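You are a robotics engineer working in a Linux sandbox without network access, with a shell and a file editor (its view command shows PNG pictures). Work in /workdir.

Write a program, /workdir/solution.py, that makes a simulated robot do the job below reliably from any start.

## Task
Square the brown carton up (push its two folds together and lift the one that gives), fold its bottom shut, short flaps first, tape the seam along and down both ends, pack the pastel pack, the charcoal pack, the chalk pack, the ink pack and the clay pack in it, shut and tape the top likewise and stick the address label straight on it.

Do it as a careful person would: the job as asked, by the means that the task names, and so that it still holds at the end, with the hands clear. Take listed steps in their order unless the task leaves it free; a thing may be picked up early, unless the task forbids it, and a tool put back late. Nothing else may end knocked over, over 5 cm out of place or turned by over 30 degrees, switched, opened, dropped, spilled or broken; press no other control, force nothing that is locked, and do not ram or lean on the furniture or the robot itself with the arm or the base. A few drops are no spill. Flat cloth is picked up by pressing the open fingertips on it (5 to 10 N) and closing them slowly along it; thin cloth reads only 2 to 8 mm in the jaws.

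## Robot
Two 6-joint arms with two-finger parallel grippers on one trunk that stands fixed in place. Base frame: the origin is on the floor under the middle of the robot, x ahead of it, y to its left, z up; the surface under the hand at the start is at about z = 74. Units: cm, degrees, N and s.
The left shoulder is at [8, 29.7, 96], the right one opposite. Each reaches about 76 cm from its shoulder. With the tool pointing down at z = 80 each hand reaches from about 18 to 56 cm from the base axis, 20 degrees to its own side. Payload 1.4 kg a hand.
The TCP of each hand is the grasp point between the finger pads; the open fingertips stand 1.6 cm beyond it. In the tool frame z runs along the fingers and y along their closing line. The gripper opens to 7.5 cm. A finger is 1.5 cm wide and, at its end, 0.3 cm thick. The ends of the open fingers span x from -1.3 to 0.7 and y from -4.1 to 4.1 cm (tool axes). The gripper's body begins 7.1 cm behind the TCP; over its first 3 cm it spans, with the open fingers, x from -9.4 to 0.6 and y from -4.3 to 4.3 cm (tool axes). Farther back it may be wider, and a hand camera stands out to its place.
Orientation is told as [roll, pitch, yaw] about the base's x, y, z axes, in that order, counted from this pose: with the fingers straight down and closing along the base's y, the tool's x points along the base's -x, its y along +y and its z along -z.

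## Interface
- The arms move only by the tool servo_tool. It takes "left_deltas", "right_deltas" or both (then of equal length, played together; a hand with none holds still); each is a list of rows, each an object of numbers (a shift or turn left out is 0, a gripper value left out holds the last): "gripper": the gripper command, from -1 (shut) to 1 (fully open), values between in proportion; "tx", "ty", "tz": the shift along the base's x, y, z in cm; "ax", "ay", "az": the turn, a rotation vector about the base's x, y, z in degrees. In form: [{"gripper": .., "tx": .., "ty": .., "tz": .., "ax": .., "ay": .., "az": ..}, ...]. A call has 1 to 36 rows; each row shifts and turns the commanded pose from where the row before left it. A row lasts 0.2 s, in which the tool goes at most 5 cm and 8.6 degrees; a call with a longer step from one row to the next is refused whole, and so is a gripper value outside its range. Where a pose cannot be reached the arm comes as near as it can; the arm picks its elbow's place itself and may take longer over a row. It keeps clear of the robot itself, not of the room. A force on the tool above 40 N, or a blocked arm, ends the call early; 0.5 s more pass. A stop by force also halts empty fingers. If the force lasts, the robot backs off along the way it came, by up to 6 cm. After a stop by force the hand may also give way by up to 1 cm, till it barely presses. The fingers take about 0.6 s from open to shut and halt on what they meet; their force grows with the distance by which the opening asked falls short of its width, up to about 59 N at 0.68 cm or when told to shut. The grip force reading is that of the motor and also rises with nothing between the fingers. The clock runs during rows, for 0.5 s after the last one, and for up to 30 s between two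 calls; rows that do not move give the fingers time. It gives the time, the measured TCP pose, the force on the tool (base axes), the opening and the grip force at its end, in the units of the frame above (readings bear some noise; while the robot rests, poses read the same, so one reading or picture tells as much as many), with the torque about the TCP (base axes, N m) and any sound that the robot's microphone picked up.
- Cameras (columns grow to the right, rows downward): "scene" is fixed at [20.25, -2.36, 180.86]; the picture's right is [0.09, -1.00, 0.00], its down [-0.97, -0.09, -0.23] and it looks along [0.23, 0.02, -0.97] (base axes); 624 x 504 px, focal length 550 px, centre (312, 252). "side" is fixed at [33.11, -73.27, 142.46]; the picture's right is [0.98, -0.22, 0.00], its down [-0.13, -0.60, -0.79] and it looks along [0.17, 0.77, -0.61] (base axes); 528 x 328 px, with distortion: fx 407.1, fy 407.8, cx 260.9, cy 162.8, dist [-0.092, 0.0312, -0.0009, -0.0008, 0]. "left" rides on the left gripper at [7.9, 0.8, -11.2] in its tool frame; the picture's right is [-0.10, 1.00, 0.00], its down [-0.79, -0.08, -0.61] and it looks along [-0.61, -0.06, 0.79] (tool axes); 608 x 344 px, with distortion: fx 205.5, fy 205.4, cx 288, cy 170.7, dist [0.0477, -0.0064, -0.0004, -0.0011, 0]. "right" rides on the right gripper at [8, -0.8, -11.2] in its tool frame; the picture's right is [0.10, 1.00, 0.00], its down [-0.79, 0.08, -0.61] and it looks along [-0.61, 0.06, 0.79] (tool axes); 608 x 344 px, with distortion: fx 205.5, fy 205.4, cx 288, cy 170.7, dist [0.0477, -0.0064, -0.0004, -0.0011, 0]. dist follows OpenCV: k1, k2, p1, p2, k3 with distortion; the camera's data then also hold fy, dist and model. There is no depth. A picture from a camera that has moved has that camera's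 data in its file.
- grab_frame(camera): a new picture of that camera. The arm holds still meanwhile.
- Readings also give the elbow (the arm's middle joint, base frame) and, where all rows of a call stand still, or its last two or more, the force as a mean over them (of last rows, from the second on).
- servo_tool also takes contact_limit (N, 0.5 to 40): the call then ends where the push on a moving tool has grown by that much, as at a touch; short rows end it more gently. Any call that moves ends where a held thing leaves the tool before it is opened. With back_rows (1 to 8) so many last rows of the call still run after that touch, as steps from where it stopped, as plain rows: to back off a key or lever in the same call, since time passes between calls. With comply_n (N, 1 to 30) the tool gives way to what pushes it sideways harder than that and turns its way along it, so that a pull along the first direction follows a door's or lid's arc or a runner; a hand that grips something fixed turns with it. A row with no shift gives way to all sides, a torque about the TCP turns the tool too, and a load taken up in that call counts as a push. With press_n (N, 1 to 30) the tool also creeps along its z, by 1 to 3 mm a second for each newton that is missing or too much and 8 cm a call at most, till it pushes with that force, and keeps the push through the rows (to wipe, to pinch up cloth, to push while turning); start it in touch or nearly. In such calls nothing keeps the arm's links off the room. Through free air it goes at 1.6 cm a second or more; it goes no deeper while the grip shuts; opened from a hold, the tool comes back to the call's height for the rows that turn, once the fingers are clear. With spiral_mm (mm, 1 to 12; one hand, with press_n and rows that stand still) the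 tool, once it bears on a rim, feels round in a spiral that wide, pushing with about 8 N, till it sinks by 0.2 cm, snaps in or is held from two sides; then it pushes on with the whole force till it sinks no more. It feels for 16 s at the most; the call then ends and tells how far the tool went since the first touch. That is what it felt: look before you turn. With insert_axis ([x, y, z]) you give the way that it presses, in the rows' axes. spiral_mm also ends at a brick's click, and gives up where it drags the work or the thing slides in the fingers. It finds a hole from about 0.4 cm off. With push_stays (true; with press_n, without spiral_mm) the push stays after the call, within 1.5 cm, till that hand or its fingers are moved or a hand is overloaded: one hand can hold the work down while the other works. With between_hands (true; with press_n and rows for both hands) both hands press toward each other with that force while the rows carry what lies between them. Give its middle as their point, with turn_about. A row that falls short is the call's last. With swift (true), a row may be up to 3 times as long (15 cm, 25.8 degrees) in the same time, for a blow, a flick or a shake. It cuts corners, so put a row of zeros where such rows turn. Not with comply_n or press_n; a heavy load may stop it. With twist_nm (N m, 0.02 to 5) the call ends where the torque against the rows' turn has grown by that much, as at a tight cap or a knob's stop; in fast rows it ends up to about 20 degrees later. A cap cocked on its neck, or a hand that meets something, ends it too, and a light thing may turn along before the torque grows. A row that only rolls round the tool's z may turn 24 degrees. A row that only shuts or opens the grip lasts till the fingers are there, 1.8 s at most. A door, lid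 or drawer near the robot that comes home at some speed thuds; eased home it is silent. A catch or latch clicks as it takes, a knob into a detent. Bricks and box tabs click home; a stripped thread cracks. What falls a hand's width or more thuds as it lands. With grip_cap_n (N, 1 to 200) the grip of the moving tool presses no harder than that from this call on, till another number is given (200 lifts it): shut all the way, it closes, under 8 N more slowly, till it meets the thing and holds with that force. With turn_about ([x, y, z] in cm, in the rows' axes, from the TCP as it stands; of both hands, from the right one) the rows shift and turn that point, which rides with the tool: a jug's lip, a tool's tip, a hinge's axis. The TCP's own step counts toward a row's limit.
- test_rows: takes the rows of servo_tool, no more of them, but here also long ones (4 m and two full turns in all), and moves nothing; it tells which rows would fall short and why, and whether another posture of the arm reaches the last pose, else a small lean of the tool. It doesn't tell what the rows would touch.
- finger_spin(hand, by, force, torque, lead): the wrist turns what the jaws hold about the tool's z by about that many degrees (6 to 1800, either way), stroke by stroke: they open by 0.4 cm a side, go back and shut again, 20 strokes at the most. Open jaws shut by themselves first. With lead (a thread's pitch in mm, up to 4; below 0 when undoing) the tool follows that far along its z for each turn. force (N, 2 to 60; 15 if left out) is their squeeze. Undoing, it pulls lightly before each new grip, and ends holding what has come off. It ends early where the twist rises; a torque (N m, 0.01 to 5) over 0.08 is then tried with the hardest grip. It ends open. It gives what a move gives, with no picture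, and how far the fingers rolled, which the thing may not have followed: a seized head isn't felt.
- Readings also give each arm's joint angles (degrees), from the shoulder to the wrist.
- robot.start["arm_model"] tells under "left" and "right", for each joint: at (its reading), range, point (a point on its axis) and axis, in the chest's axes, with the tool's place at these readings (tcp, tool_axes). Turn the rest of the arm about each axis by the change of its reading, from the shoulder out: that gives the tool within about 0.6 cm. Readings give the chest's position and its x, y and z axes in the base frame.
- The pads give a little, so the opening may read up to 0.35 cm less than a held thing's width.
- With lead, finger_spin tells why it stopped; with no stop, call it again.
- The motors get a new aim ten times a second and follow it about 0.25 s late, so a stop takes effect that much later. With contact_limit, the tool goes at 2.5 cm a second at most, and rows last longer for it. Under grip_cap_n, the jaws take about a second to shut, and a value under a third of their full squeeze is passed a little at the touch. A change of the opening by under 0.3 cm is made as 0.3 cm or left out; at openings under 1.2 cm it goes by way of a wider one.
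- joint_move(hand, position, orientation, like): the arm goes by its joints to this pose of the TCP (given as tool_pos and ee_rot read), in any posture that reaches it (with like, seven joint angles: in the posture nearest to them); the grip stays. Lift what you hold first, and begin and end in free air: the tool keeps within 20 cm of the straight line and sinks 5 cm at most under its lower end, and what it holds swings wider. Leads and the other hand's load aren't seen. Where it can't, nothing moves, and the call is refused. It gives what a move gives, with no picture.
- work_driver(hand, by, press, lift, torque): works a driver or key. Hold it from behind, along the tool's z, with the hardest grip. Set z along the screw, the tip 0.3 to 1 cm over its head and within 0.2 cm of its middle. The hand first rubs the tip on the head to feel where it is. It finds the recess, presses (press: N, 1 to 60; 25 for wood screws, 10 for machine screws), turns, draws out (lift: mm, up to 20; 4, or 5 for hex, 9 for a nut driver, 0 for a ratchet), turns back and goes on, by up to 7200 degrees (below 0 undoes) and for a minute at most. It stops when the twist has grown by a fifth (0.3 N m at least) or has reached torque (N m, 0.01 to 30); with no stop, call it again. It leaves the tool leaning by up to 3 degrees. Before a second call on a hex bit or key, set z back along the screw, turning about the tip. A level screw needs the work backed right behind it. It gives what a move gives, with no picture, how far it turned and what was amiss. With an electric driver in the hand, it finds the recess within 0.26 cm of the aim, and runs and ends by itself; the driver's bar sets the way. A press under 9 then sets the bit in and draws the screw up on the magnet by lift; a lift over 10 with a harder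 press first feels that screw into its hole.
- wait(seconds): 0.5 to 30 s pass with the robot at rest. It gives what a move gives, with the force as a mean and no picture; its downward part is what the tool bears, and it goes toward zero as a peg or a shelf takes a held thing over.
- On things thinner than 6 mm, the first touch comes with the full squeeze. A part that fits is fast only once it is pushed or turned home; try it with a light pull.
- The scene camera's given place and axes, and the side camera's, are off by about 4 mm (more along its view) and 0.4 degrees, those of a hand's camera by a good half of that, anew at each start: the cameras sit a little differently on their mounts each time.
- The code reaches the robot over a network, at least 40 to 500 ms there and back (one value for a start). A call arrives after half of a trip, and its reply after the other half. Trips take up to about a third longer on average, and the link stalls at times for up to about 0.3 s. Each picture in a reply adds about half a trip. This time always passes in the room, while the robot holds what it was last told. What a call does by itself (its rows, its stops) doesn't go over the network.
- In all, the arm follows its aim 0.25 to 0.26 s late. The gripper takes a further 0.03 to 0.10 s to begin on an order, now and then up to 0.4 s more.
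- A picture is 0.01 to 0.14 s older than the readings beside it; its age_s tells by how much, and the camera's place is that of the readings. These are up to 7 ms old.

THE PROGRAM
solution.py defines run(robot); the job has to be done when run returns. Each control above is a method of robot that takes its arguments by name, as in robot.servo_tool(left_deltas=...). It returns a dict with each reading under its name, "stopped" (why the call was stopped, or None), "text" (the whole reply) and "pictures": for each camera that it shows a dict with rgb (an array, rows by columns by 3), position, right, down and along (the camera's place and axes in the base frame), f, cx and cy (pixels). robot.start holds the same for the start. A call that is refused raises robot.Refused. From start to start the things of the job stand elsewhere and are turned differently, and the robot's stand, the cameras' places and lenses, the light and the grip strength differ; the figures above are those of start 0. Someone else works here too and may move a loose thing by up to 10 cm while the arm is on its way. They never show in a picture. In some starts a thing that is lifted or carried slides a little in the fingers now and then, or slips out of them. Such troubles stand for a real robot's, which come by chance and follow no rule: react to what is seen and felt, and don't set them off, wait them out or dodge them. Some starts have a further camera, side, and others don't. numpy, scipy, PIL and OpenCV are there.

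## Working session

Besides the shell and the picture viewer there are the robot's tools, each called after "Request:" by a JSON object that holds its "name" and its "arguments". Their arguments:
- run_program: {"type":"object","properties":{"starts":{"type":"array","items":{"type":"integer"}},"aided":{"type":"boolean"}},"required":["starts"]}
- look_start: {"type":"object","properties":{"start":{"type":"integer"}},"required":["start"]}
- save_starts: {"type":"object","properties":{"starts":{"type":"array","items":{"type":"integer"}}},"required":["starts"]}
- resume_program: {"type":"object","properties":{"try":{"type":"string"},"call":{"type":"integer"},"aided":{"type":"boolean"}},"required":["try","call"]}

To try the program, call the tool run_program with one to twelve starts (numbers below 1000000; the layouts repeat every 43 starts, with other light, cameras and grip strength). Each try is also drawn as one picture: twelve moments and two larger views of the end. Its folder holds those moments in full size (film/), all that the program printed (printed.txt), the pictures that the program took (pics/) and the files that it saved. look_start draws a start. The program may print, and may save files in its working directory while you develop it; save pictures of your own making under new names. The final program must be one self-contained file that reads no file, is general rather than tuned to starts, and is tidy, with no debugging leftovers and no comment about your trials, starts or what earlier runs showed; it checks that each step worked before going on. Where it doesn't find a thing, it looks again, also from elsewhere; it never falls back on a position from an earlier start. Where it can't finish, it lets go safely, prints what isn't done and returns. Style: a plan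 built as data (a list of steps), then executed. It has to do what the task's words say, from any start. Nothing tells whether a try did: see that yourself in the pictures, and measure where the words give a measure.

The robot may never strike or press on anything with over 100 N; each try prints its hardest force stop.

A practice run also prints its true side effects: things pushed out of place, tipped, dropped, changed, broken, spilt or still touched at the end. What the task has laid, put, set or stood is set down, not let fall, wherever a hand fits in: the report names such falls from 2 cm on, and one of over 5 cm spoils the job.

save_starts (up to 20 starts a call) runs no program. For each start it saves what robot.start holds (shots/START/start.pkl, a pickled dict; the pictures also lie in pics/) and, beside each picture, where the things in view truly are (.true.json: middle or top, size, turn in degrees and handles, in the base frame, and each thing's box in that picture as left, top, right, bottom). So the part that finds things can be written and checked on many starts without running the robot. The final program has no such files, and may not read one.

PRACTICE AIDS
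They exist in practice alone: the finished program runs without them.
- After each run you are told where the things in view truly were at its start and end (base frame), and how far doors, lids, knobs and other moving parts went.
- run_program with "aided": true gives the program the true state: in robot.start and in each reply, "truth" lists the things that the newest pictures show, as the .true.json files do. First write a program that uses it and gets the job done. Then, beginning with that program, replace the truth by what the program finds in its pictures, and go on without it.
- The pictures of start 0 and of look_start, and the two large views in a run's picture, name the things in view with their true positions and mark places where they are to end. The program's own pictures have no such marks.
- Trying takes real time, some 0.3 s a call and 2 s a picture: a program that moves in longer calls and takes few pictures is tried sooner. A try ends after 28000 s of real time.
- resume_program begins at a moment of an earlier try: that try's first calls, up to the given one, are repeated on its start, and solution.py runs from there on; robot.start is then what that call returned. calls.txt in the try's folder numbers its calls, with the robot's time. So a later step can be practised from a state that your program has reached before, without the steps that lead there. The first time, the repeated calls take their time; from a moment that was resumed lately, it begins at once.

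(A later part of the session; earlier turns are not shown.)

```bash
cd /workdir; ls; wc -l parts/*; ls runs | tail -30; cat dev/dv.py
```

```text
dev
mont.py
parts
parts_089
parts_094
parts_101
parts_117
parts_119
parts_122
parts_123
parts_124
parts_126
pics
runs
shots
solution.py
st.py
start0
v
    97 parts/p0_head.py
   331 parts/p1_motion.py
   148 parts/p2_sight.py
   183 parts/p3_things.py
   224 parts/p4_job.py
   307 parts/p5_square.py
   304 parts/p6_flaps.py
   273 parts/p7_tape.py
   219 parts/p8_packs.py
   195 parts/p9_plan.py
  2281 total
123_start22
123_start3
123_start30
123_start37
123_start4
123_start7
123_start8
124_start13
124_start16
124_start2
124_start3
124_start30
124_start37
124_start7
124_start8
125_start8
126_start16
126_start2
126_start3
126_start30
126_start37
126_start48
126_start53
126_start64
126_start69
126_start7
126_start78
126_start79
127_start3
128_start7
"""dev layer: loads the parts into one namespace, adds logging, truth and checkpoints"""
import glob, pickle, os, sys, time
for _f in sorted(glob.glob('/workdir/parts/p*.py')): exec(compile(open(_f).read(),_f,'exec'),globals())
np.set_printoptions(precision=2,suppress=True,linewidth=220)
V=vec
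class DRig(Job):
    def __init__(s,robot,n=0):
        Job.__init__(s,robot); s.n=n; s.truth={}; s.k=0; s.heed(robot.start); s.log=[]; s.tag=''
    def __getstate__(s): return {k:v for k,v in s.__dict__.items() if k!='robot'}
    def heed(s,r):
        for t in r.get('truth') or []: s.truth[t['name']]=t
        if r.get('pictures'):
            s.last={t['name']:t for t in r.get('truth') or []}; s.aided=bool(s.truth)
            if 'scene' in r['pictures'] and s.last:
                c,yaw,_,_=true_carton(s,s.last)
                if c is not None and yaw==yaw: s.true_box=V(*c[:2],yaw)
    def call(s,control,**kw):
        s.n+=1; r=Rig.call(s,control,**kw); s.heed(r)
        for l in r.get('text','').split('\n'):
            if any(w in l.lower() for w in ('sound','heard','micro')): print('   SOUND [%d]'%s.n,l[:200])
        if control=='servo_tool' and 'out of reach' in r['text']: print('   !! [%d]'%s.n,[l[:200] for l in r['text'].split('\n') if 'out of reach' in l])
        elif r.get('stopped') and 'contact_limit' not in kw:
            print('   !! [%d]'%s.n,r['stopped'][:110])
            for h in SIDE: s.show(h)
        return r
    def route(s,h,goal,width):
        w=Rig.route(s,h,goal,width); q=np.array([np.interp(np.linspace(0,3,31),range(4),j) for j in w.T]).T; c=s.clearance(h,q,width)
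        if c[3:-3].min()<2: print('   route',h,'[%d] clearance'%s.n,c[::3].round(1))
        return w
    def show(s,h,tag=''):
        p,R=s.pose(h); q,m=inverse(h,*s.aim[h])
        print(f"[{s.n}] {tag} {h[0]} t{s.reading['clock']} p{p.round(1)} e{(p-s.aim[h][0]).round(1)} r{turn_between(s.aim[h][1],R).round(0)} m{m:.0f} F{s.force(h)} w{s.width(h)}")
    def pic(s,cam,name=''):
        r=s.call('grab_frame',camera=cam); P=r['pictures'][cam]; s.k+=1; name=f'p{s.k:03d}_{name}_{cam}'
        cv2.imwrite(name+'.png',P['rgb'][:,:,::-1])
        pickle.dump(dict(P=P,r={k:v for k,v in s.reading.items() if k not in('pictures','arm_model')},truth=r.get('truth'),aim=dict(s.aim),errors=s.errors,places=dict(s.places),n=s.n),open(name+'.pkl','wb'))
        return P
    def picture(s,camera): return s.pic(camera,s.tag)
    def save(s,name,extra=None):
        pickle.dump((s,extra),open(f'ck_{name}.pkl','wb')); print('CHECKPOINT',name,'call',s.n,'t',s.reading['clock'])
    def box(s,tag='',cam='scene'):
        r=s.call('grab_frame',camera=cam); T={t['name']:t for t in r['truth']}
        W={k:V(*T[n]['centre']) for k,n in (('f','brown carton'),('b','brown carton back wall'),('l','brown carton left wall'),('r','brown carton right wall')) if n in T}
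        ax=[T[n]['axis'] for n in T if n.endswith('wall')]
        fl=' '.join('%s%s%d'%(k[13],k.split()[3][0],round(t['now'])) for k,t in sorted(T.items()) if k.endswith('flap') and abs(t['now'])>1.5)
        c=(W['f']+W['b'])/2 if 'f' in W and 'b' in W else (W['l']+W['r'])/2 if 'l' in W and 'r' in W else None
        yaw=T['brown carton']['yaw']%180 if 'brown carton' in T else None
        if tag is not None: print(tag,'c',None if c is None else c.round(1),'yaw',yaw,'axis',ax[:1],'shear',s.truth['brown carton left wall']['now'],fl,'F',s.force('left').round(),s.force('right').round())
        return c,yaw
    def world(s):
        for k,t in s.truth.items():
            if k.endswith('pack') or k in('red tape gun','label feeder'):
                s.solids[k.split()[-2] if 'gun' not in k else 'gun']=block(t['centre'],V(*t['size'])/2,turn(Z,t['yaw']))
def old(robot,path):
    sys.path.insert(0,'/workdir/dev'); o=pickle.load(open('/workdir/runs/'+path,'rb'))
    s=DRig.__new__(DRig); s.robot=type('R',(),{'start':o.r}); Rig.__init__(s,s.robot); s.robot=robot; s.aim=dict(o.cmd); s.n=o.n; s.truth=o.truth; s.k=0; return s
def resume(robot,path):
    s,extra=pickle.load(open('/workdir/runs/'+path,'rb')); s.robot=robot; s.k=0; s.__dict__.setdefault('sounds',''); s.__dict__.setdefault('adrift',set()); s.__dict__.setdefault('loosened',False); s.solids.pop('mount',0); s.solids.pop('mast',0); s.solids.update(BODY); return s,extra
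import contextlib, traceback
@contextlib.contextmanager
def logged():
    with open('log.txt','w',buffering=1) as f, contextlib.redirect_stdout(f):
        try: yield
        except Exception: traceback.print_exc(file=f)
def true_place(g,k):
    t=g.truth.get({'label':'address label','gun':'red tape gun','flat':'brown carton'}.get(k,k+' pack'))
    if t is None: return None
    if k=='gun': return V(*t['handles'][0][:2],t['yaw'])
    if k=='flat': return V(*(V(*t['centre'])+7.5*V(cos(t['yaw']),sin(t['yaw']),0))[:2],t['yaw']+180)
    return V(*t['centre'][:2],t['yaw']+90)
def err(g,k,p=None):
    t=true_place(g,k); p=g.places.get(k) if p is None else p
    return None if t is None or p is None else V(*(p-t)[:2],wrap(p[2]-t[2],180)).round(1)
def true_carton(g,T):
    W={k:V(*T[n]['centre']) for k,n in (('f','brown carton'),('b','brown carton back wall'),('l','brown carton left wall'),('r','brown carton right wall')) if n in T}
    c=(W['f']+W['b'])/2 if 'f' in W and 'b' in W else (W['l']+W['r'])/2 if 'l' in W and 'r' in W else None
    sh=g.truth.get('brown carton left wall',{}).get('now',90); yaw=T['brown carton']['yaw']%180 if 'brown carton' in T else np.nan
    fl=' '.join('%s%s%d'%(k[13],k.split()[3][0],round(t['now'])) for k,t in sorted(T.items()) if k.endswith('flap') and abs(t['now'])>2.5)
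    return c,yaw,sh,fl
class Stop(BaseException): pass
def go(g,first=0,until=99,patience=99):
    g.until,g.patience,g.troubles=until,patience,0
    try: print("UNDONE",execute(g,first))
    except Stop: pass
def fmt(a): return '%.1f'%a if isinstance(a,(float,np.floating)) else str(a.round(1)) if isinstance(a,np.ndarray) else str([fmt(x) for x in a]).replace("'",'') if isinstance(a,(list,tuple)) else str(a)
def dbg(g,*a):
    if not isinstance(g,DRig): return
    if a[0]=='step': g.tag='s%02d'%a[1]; print('=====',a[1],PLAN[a[1]][0]); return
    if a[0]=='done':
        g.save('%02d'%a[1])
        if a[1]>=getattr(g,'until',99): raise Stop()
        return
    if a[0]=='trouble':
        t=traceback.extract_tb(sys.exc_info()[2]); print('TROUBLE [%d]'%g.n,type(sys.exc_info()[1]).__name__,' > '.join('%s:%d'%(f.name,f.lineno) for f in t[1:])); g.troubles=getattr(g,'troubles',0)+1
        if g.troubles>getattr(g,'patience',99): print(sys.exc_info()[1]); raise Stop()
        return
    key=a[-1] if isinstance(a[-1],str) and a[-1] in('truth','roller','pack','label','gun','slide') and len(a)>1 else None; s=' '.join(fmt(x) for x in (a[:-1] if key else a)); x=''
    try:
        if a[0] in('seek','seek near') and a[2] is not None:
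            if a[1] in('carton','tube'):
                c,yaw,sh,fl=true_carton(g,g.last)
                if c is not None: x='err %s shear %d %s'%(fmt(V(*(a[2][:2]-c[:2]),wrap(a[2][2]-yaw,180))),sh,fl)
            elif a[1] in('label','gun','flat',*PACKS): x='err %s'%err(g,a[1],a[2])
        if key and g.aided:
            g.call('grab_frame',camera='right' if key in('roller','gun') else 'scene'); T=g.last
            if key=='truth': c,yaw,sh,fl=true_carton(g,T); x='| c %s yaw %.0f shear %.0f %s'%(fmt(c),yaw,sh,fl)
            if key=='roller' and 'red tape gun' in T:
                p=g.true_box; t,B=axes(p); G=T['red tape gun']; H=V(*G['handles'][0])-V(*p[:2],g.crease+LID); d=V(*G['centre'])-V(*G['handles'][0])
                z=complex(d@t,d[2]); z=z/abs(z)*np.sqrt(max(9.51**2-(d@B)**2,1))*np.exp(1j*np.radians(18.9))*23.76/9.51
                x='| true '+fmt(V(H@t+z.real,H[2]+z.imag,H@B+2.5*d@B,np.degrees(np.angle(-z))-8.47))
            if key=='gun':
                G=T['red tape gun']; P=compose(g.pose('right'),undo(g.grasp)); H=(V(*G['handles'][0])-P[0])@P[1]; C=(V(*G['centre'])-P[0])@P[1]; x='| handle %s centre-handle %s'%(fmt(H),fmt(C-H))
            if key=='slide':
                g.call('grab_frame',camera='left'); t=g.truth[a[1]+' pack']; x='| %s yaw %d tilt %d'%(fmt(V(*t['centre'])),t['yaw']+90,t['tilt'])
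            if key in('pack','label'):
                if key=='pack': g.call('grab_frame',camera='left')
                t=g.truth[a[1]+' pack' if key=='pack' else 'address label']; p=g.true_box; A,B=axes(p); d=V(*t['centre'])-V(*p[:2],0)
                x='| s %.1f b %.1f z %s yaw %d tilt %d'%(d@A,d@B,t['foot_top_z'],wrap(t['yaw']+90-p[2],180),t['tilt'])
        if key=='roller': x+=' F '+fmt(g.force('right'))
    except Exception as e: x='?'+repr(e)
    print('[%d t%d]'%(g.n,g.reading['clock']),s,x)
del run
def run_plan(g,first=0,last=99):
    """dev executor: no retries, a checkpoint after each step"""
    for i,(words,step,*args) in list(enumerate(PLAN))[first:last+1]:
        g.tag='s%02d'%i; print('=====',i,words); step(g,*args); g.save('%02d'%i)
def auto(robot,run,ck):
    return resume(robot,'%s_%s/ck_%02d.pkl'%(run,os.path.basename(os.getcwd()).split('_')[1],ck))[0]
```

```bash
cd /workdir; cat parts/p0* parts/p1*
```

```text
"""Squares up, tapes, packs, shuts and labels the brown carton.

Lengths are in cm, angles in degrees and forces in N, in the robot's base frame.
A pose is a pair (point, rotation matrix).
"""
import re
from contextlib import suppress

import cv2
import numpy as np
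from scipy.ndimage import distance_transform_edt, map_coordinates
from scipy.optimize import minimize
from scipy.spatial.transform import Rotation

X, Y, Z = np.eye(3)
DOWN = np.diag([-1.0, 1.0, -1.0])
SIDE = {"left": 1, "right": -1}
UNMOVED = (np.zeros(3), np.eye(3))
TABLE = 74.0


class Failed(Exception):
    """A step did not work. It tells how many steps back the work has to be taken up again."""

    def __init__(self, words, back=0):
        super().__init__(words)
        self.back = back


def vec(*values):
    return np.array(values, float)


def norm(v):
    return np.linalg.norm(v, axis=-1)


def unit(v):
    return v / norm(v)[..., None]


def sin(degrees):
    return np.sin(np.radians(degrees))


def cos(degrees):
    return np.cos(np.radians(degrees))


def heading(v):
    return np.degrees(np.arctan2(v[..., 1], v[..., 0]))


def wrap(degrees, period=360):
    return (degrees + period / 2) % period - period / 2


def turn(axis, degrees):
    return Rotation.from_rotvec(np.multiply.outer(np.radians(degrees), unit(axis))).as_matrix()


def turn_between(a, b):
    return Rotation.from_matrix(b @ a.T).as_rotvec(degrees=True)


def frame(z, x):
    """The rotation whose z axis is z and whose x axis is nearest to x."""
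    z = unit(z)
    y = unit(np.cross(z, x))
    return np.stack([np.cross(y, z), y, z], -1)


def at_height(point, z):
    return vec(point[0], point[1], z)


def shifted(pose, by):
    return pose[0] + by, pose[1]


def backed(pose, by):
    """The pose drawn back along its fingers."""
    return pose[0] - by * pose[1][:, 2], pose[1]


def compose(outer, inner):
    return outer[0] + outer[1] @ inner[0], outer[1] @ inner[1]


def undo(pose):
    return -pose[0] @ pose[1], pose[1].T


def placing(spot, point, rotation):
    """The pose that puts a spot given in tool axes on a point."""
    return point - rotation @ spot, rotation


# ---------------------------------------------------------------- the arms

UPPER_ARM, FOREARM, WRIST, HAND, HAND_OFFSET, ELBOW_KINK = 26.4, 25.22, 7.4, 16.63, 4.4, 13.76
JOINT_LOW, JOINT_HIGH = vec(-148, -88, 27, -88, 2, -118), vec(173, 118, 175, 88, 178, 118)
JOINT_STIFFNESS = vec(80, 80, 80, 10, 10, 10) * 100
OPEN, NO_LOAD, OUT_OF_REACH = 7.5, np.zeros((0, 4)), "out of reach"


def arm_base(hand):
    return vec(6, 30 * SIDE[hand], 96)


def forward(hand, q):
    """Tool point, tool axes and the chain shoulder, elbow, wrist, hand for joint angles (..., 6)."""
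    s = SIDE[hand]
    q1, q2, q3, q4, q5, q6 = (q[..., i, None] for i in range(6))
    out = cos(q1) * X - s * sin(q1) * Y
    side = np.cross(Z, out)
    shoulder = arm_base(hand) + 2 * out
    elbow = shoulder + UPPER_ARM * (sin(q2) * out + cos(q2) * Z)
    wrist = elbow + FOREARM * (sin(q2 + q3 - ELBOW_KINK) * out + cos(q2 + q3 - ELBOW_KINK) * Z)
    link = sin(q2 + q3 + q4) * out + cos(q2 + q3 + q4) * Z
    root = wrist + WRIST * link
    z = sin(q5) * link - s * cos(q5) * side
    across = sin(q5) * side + s * cos(q5) * link
    y = cos(q6) * across - s * sin(q6) * np.cross(z, across)
    x = np.cross(y, z)
    return root + HAND * z + HAND_OFFSET * x, np.stack([x, y, z], -1), (shoulder, elbow, wrist, root)


def inverse(hand, point, rotation):
    """Joint angles for poses, and their margin in degrees; an arm near full stretch has little margin, too."""
    s = SIDE[hand]
    x, y, z = (rotation[..., i] for i in range(3))
    d = point - HAND * z - HAND_OFFSET * x - arm_base(hand)
    out = unit(d * (1, 1, 0))
    side = np.cross(Z, out)
    swing = np.degrees(np.arcsin(np.clip((z * side).sum(-1), -1, 1)))
    pitch = np.degrees(np.arctan2(-z[..., 2], (z * out).sum(-1)))
    link = cos(pitch)[..., None] * out - sin(pitch)[..., None] * Z
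    u, v = (d * out).sum(-1) - 2 - WRIST * cos(pitch), d[..., 2] + WRIST * sin(pitch)
    span = np.hypot(u, v)
    bend = np.degrees(np.arccos(np.clip((span ** 2 - UPPER_ARM ** 2 - FOREARM ** 2) / (2 * UPPER_ARM * FOREARM), -1, cos(14.5))))
    q2 = np.degrees(np.arctan2(u, v) - np.arctan2(FOREARM * sin(bend), UPPER_ARM + FOREARM * cos(bend)))
    q3 = bend + ELBOW_KINK
    across = cos(swing)[..., None] * side - sin(swing)[..., None] * link
    roll = np.degrees(np.arctan2((np.cross(across, y) * z).sum(-1), (across * y).sum(-1)))
    q = np.stack([-s * heading(d), q2, q3, pitch - q2 - q3 + 90, 90 + s * swing, -s * roll], -1)
    slack = UPPER_ARM + FOREARM - span
    return q, np.minimum(np.minimum(q - JOINT_LOW, JOINT_HIGH - q).min(-1), 2.5 * (slack - 0.4))


def stacked(poses):
    return np.array([pose[0] for pose in poses]), np.array([pose[1] for pose in poses])


def truly(hand, q, errors):
    """The pose of an arm that reads these joint angles, given the errors of its six joints and of its place."""
    return shifted(forward(hand, q + errors[:6]), errors[6:])


def told(hand, points, rotations, errors):
    """The joint angles that an arm with these errors reads at true poses."""
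    return inverse(hand, points - errors[6:], rotations)[0] - errors[:6]


def commands(hand, poses, errors):
    """What to ask of an arm with these errors; at a joint's limit, the tool's turn gives way."""
    points, rotations = stacked(poses)
    for _ in range(3):
        q = np.clip(told(hand, points, rotations, errors), JOINT_LOW + 1, JOINT_HIGH - 1)
        rotations = truly(hand, q, errors)[1]
    return list(zip(*forward(hand, q)[:2]))


def pushing(hand, pose, spot, force):
    """The aim with which the soft joints bring a spot of the tool to bear with this force at this pose."""
    q = inverse(hand, *pose)[0]
    point, rotation, _ = forward(hand, q + np.vstack([np.zeros(6), 0.01 * np.eye(6)]))
    spots = point + rotation @ spot
    torque = (spots[1:] - spots[0]) @ force / np.radians(0.01)
    return forward(hand, np.clip(q + np.degrees(torque / JOINT_STIFFNESS), JOINT_LOW + 1, JOINT_HIGH - 1))[:2]


def bearing(hand, spot, point, rotation, force):
    """The aim with which a spot of the tool bears on a point with this force."""
    return pushing(hand, placing(spot, point, rotation), spot, force)


def hand_balls(width):
    """Balls (x, y, z, radius) in tool axes that fill the gripper and its camera."""
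    finger = [(-0.3, 0.2, 1.0, 0.6), (-0.6, 0.3, -0.8, 1.0), (-2.2, 0.3, -1.0, 0.7), (-0.8, 0.7, -3.2, 1.3),
              (-3.8, 0.5, -3.4, 1.2), (-1.0, 0.9, -5.8, 1.5), (-4.0, 0.8, -5.8, 1.5), (-6.6, 0.6, -6.0, 1.3)]
    balls = [(x, s * (y + width / 2), z, r) for x, y, z, r in finger for s in (-1, 1)]
    balls += [(x, y, -8.8, 1.8) for x in (-1.2, -4.4, -7.6) for y in (-3, 0, 3)]
    balls += [(-4.4, 0, -12.5, 3.3), (1.5, 0, -12, 1.0), (4.5, 0, -12, 1.0), (8.5, 0, -12.2, 2.0)]
    return np.array(balls)


def arm_balls(hand, q, balls):
    """Centres (..., n, 3) and radii (n) of the balls of a whole arm."""
    point, rotation, (shoulder, elbow, wrist, root) = forward(hand, q)
    motor = root + 5.2 * np.cross(unit(root - wrist), unit(np.cross(Z, wrist - arm_base(hand))))
    links = [elbow + f * (wrist - elbow) for f in (0, 0.25, 0.5, 0.75, 1)] + [root, motor, (shoulder + elbow) / 2]
    tool = point[..., None, :] + balls[:, :3] @ np.swapaxes(rotation, -1, -2)
    return np.concatenate([np.stack(links, -2), tool], -2), np.r_[5, 4, 3.6, 3.6, 4, 4, 3.4, 4.5, balls[:, 3]]


def block(centre, half, rotation=np.eye(3)):
    return vec(*centre), rotation, vec(*half)


def block_distance(solid, points):
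    centre, rotation, half = solid
    d = np.abs((points - centre) @ rotation) - half
    return norm(np.maximum(d, 0)) + np.minimum(d.max(-1), 0)


BODY = {"body plate": block((-4, 0, 82.5), (20.5, 45, 3.7)), "body mast": block((-4.4, 0, 130), (2.5, 2.5, 45)),
        **{f"body {hand}": block(arm_base(hand) - 4 * Z, (5, 4.5, 7.2)) for hand in SIDE}}


def body_gap(hand, q, balls):
    """The least gap between an arm and the robot's body, or between its hand and its own upper arm."""
    centres, radii = arm_balls(hand, q, balls)
    shoulder, elbow = (point[..., None, :] for point in forward(hand, q)[2][:2])
    tool = centres[..., -len(balls):, :] - shoulder
    share = np.clip((tool * (elbow - shoulder)).sum(-1, keepdims=True) / UPPER_ARM ** 2, 0, 1)
    gaps = [block_distance(solid, centres) - radii for solid in BODY.values()]
    return np.concatenate(gaps + [norm(tool - share * (elbow - shoulder)) - balls[:, 3] - 3.3], -1).min(-1)


def part_way(a, b, share):
    return a[0] + share * (b[0] - a[0]), Rotation.from_rotvec(share * turn_between(a[1], b[1]), degrees=True).as_matrix() @ a[1]


def paced(hand, way):
    """A pose for each row of a way through four sets of joint angles, slower at its ends."""
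    f = np.linspace(0, 3, 241)
    q = np.array([np.interp(f, range(4), joint) for joint in way.T]).T
    points, rotations, _ = forward(hand, q)
    spins = Rotation.from_matrix(rotations[1:] @ np.swapaxes(rotations[:-1], 1, 2)).magnitude()
    rows = np.max([norm(np.diff(points, axis=0)) / 4.6, np.degrees(spins) / 8, np.abs(np.diff(q, axis=0)).max(1) / 10], 0)
    rows = np.r_[0, np.cumsum(rows * np.interp(f[1:], (0, 0.3, 2.6, 3), (1.6, 1, 1, 1.8)) + 1e-6)]
    marks = np.interp(np.linspace(0, rows[-1], int(rows[-1]) + 2)[1:], rows, f)
    return list(zip(*forward(hand, np.array([np.interp(marks, range(4), joint) for joint in way.T]).T)[:2]))


class Rig:
    """Moves the arms, and knows what they must keep clear of."""

    def __init__(self, robot):
        self.robot, self.reading, self.sounds = robot, robot.start, ""
        self.adrift = set()
        self.errors = dict.fromkeys(SIDE, np.zeros(9))
        self.aim, self.asked = ({hand: self.read_pose(hand) for hand in SIDE} for _ in range(2))
        self.held, self.load = dict.fromkeys(SIDE), dict.fromkeys(SIDE, NO_LOAD)
        self.solids = {"table": block((80, 0, TABLE - 5), (70, 120, 5)), **BODY}
        self.random = np.random.default_rng(0)

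    def read_pose(self, hand):
        rotation = Rotation.from_euler("xyz", self.reading[hand + "_ee_rot"], degrees=True).as_matrix()
        return vec(*self.reading[hand + "_tool_pos"]), rotation @ DOWN

    def corrected(self, hand, pose):
        return truly(hand, inverse(hand, *pose)[0], self.errors[hand])

    def pose(self, hand):
        return self.corrected(hand, self.read_pose(hand))

    def spot(self, hand, spot):
        point, rotation = self.pose(hand)
        return point + rotation @ spot

    def width(self, hand):
        return self.reading[hand + "_width"]

    def force(self, hand):
        return vec(*self.reading[hand + "_force"])

    def hold(self, hand, name, balls=NO_LOAD):
        """Keeps what a hand carries, and its bulk as balls in tool axes."""
        self.held[hand], self.load[hand] = name, balls

    def call(self, control, **arguments):
        reply = getattr(self.robot, control)(**arguments)
        self.sounds += "".join(line for line in reply["text"].splitlines() if "heard" in line)
        if "left_tool_pos" in reply:
            self.reading = reply
        return reply

    def wait(self, seconds):
        self.call("wait", seconds=seconds)

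    def rows(self, hand, path):
        """The rows that lead a hand through poses, and what it has been asked after each."""
        rows, asked = [], [self.asked[hand]]
        for pose in commands(hand, path, self.errors[hand]):
            shift, spin = pose[0] - asked[-1][0], turn_between(asked[-1][1], pose[1])
            share = 1 / max(1, norm(shift) / 4.95, norm(spin) / 8.5)
            rows.append(dict(zip(("tx", "ty", "tz", "ax", "ay", "az"), (share * np.r_[shift, spin]).round(4).tolist())))
            asked.append(part_way(asked[-1], pose, share))
        return rows, asked[1:]

    def play(self, paths, widths=None, hold=0, may_stop=False, **options):
        """Runs the hands through lists of poses, a row each. Where they may stop, it tells why they did.

        A hand goes on where it grazes the edge of its reach, and where a thing that it only pushed leaves its open fingers.
        """
        count, done, lost = max(len(path) for path in paths.values()) + hold, 0, 0
        paths = {hand: path + path[-1:] * (count - len(path)) for hand, path in paths.items()}
        while done < count:
            parts = {hand: self.rows(hand, path[done:done + 36]) for hand, path in paths.items()}
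            for hand, width in (widths or {}).items():
                parts[hand][0][0]["gripper"] = float(np.clip(2 * width / OPEN - 1, -1, 1))
            reply = self.call("servo_tool", **{hand + "_deltas": rows for hand, (rows, _) in parts.items()}, **options)
            short = re.search(r"(left|right) hand out of reach.*?row (\d+):.*?short by ([\d.]+) cm and ([\d.]+)", reply["text"])
            played, stop = int(short[2]) if short else min(36, count - done), reply["stopped"]
            done += played
            for hand, (_, asked) in parts.items():
                self.aim[hand], self.asked[hand] = paths[hand][done - 1], asked[played - 1]
            if short and not stop:
                self.adrift.add(short[1])
                lost += float(short[3]) + float(short[4]) / 5 + 0.2
                stop = OUT_OF_REACH if lost > 3 or "other arm" in short[0] else None
            if stop:
                self.adrift.update(paths)
                for hand in paths:
                    self.aim[hand], self.asked[hand] = self.pose(hand), self.read_pose(hand)
                gone = re.search(r"row (\d+) \((left|right) hand\): the held thing left", stop)
                if gone and not self.held[gone[2]] and self.width(gone[2]) > 1:
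                    done -= max(played - int(gone[1]), 1)
                elif may_stop:
                    return stop
                else:
                    raise Failed(f"the move was stopped: {stop}")
        return None

    def rejoin(self, hand):
        """Brings a hand that was stopped or has fallen short back to where it was asked to be, if it is in free air."""
        if hand in self.adrift and self.clearance(hand, inverse(hand, *self.aim[hand])[0]) > 2:
            point, rotation = self.asked[hand]
            with suppress(self.robot.Refused):
                self.call("joint_move", hand=hand, position=point.tolist(), like=self.reading[hand + "_joint angles"],
                          orientation=Rotation.from_matrix(rotation @ DOWN).as_euler("xyz", degrees=True).tolist())
                self.adrift.remove(hand)

    def follow(self, ways, speed=3.0, spin=7.0, **options):
        """Moves the hands together on straight lines through lists of poses."""
        paths = {hand: [self.aim[hand]] for hand in ways}
        for goals in zip(*ways.values()):
            count = 1
            for hand, goal in zip(ways, goals):
                last = paths[hand][-1]
                joints = np.abs(inverse(hand, *goal)[0] - inverse(hand, *last)[0]).max()
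                count = max(count, norm(goal[0] - last[0]) / speed, norm(turn_between(last[1], goal[1])) / spin, joints / 9)
            for hand, goal in zip(ways, goals):
                last = paths[hand][-1]
                paths[hand] += [part_way(last, goal, share) for share in np.linspace(0, 1, int(count + 1.9999))[1:]]
        return self.play({hand: path[1:] for hand, path in paths.items()}, **options)

    def line(self, hand, *poses, width=None, **options):
        return self.follow({hand: poses}, widths=None if width is None else {hand: width}, **options)

    def shift(self, hand, by, **options):
        return self.line(hand, shifted(self.aim[hand], by), **options)

    def grip(self, hand, width, **options):
        if self.line(hand, self.aim[hand], width=width, hold=3, may_stop=True, **options):
            self.wait(0.5)

    def settle(self, hand, point, within=0.2, tries=2):
        """Takes out what friction and load leave between the tool and a point."""
        for _ in range(tries):
            error = point - self.pose(hand)[0]
            if norm(error) > within:
                self.shift(hand, error, hold=1)

    def clearance(self, hand, q, width=None, ignore=(), other=True):
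        """The least gap between an arm, with its load, and the solids and the other arm."""
        balls = np.vstack([hand_balls(self.width(hand) if width is None else width), self.load[hand]])
        centres, radii = arm_balls(hand, q, balls)
        gaps = [(block_distance(solid, centres) - radii).min(-1) for name, solid in self.solids.items()
                if not name.startswith(ignore)]
        gaps.append(body_gap(hand, told(hand, *forward(hand, q)[:2], self.errors[hand]), balls[:len(hand_balls(0))]) - 0.7)
        if other:
            far = "right" if hand == "left" else "left"
            balls = np.vstack([hand_balls(self.width(far)), self.load[far]])
            others, sizes = arm_balls(far, inverse(far, *self.pose(far))[0], balls)
            squares = (centres ** 2).sum(-1)[..., None] + (others ** 2).sum(-1) - 2 * centres @ others.T
            gaps.append((np.sqrt(np.maximum(squares, 0)) - radii[:, None] - sizes).min((-1, -2)) - 3.5)
        return np.min(gaps, 0)

    def route(self, hand, goal, width):
        """Joint angles through which an arm gets to a pose with room to spare."""
        (start, _), (end, margin) = inverse(hand, *self.aim[hand]), inverse(hand, *goal)
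        if margin < 0:
            raise Failed(f"the {hand} arm cannot reach {goal[0].round()}")
        ends = self.clearance(hand, np.array([start, end]), width)
        f = np.linspace(0, 1, 25)
        wanted = np.minimum(3, np.minimum(ends[0] - 0.3 + 8 * f, ends[1] - 0.3 + 8 * (1 - f)))
        mix = np.array([np.interp(f, (0, 1 / 3, 2 / 3, 1), row) for row in np.eye(4)]).T
        best, cost, spread = start + np.linspace(0, 1, 4)[:, None] * (end - start), np.inf, 0
        for spread in (0, 15, 25, 25, 15, 30, 10, 20, 10, 30, 10, 5):
            ways = best + np.zeros((60 if spread else 1, 1, 1))
            ways[:, 1:3] += spread * self.random.normal(size=(len(ways), 1, 6)) * (0.7, 1, 1, 1, 1, 0.5)
            ways[:, 1:3] += spread * self.random.normal(size=(len(ways), 2, 6)) * 0.4
            ways[:, 1:3] = np.clip(ways[:, 1:3], JOINT_LOW + (5, 60, 32, 2, 8, 0), JOINT_HIGH - (5, 5, 4, 2, 8, 0))
            lack = np.maximum(wanted - self.clearance(hand, mix @ ways, width), 0).max(-1)
            costs = 400 * lack + np.abs(np.diff(ways, axis=1)).max(-1).sum(-1)
            if costs.min() < cost:
                best, cost, short = ways[costs.argmin()], costs.min(), lack[costs.argmin()]
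            if short < 0.2:
                break
        if short > 2:
            raise Failed(f"the {hand} arm finds no free way to {goal[0].round()}")
        return best

    def travel(self, hand, goal, width=None, hold=0):
        """Moves a hand through free air, round what is in the way."""
        for _ in range(3):
            self.rejoin(hand)
            way = self.route(hand, goal, None if width is None else max(width, self.width(hand)))
            stop = self.play({hand: paced(hand, way)}, None if width is None else {hand: width}, hold, may_stop=True)
            if stop != OUT_OF_REACH:
                break
        if stop:
            raise Failed(f"the move was stopped: {stop}")
        self.rejoin(hand)
```

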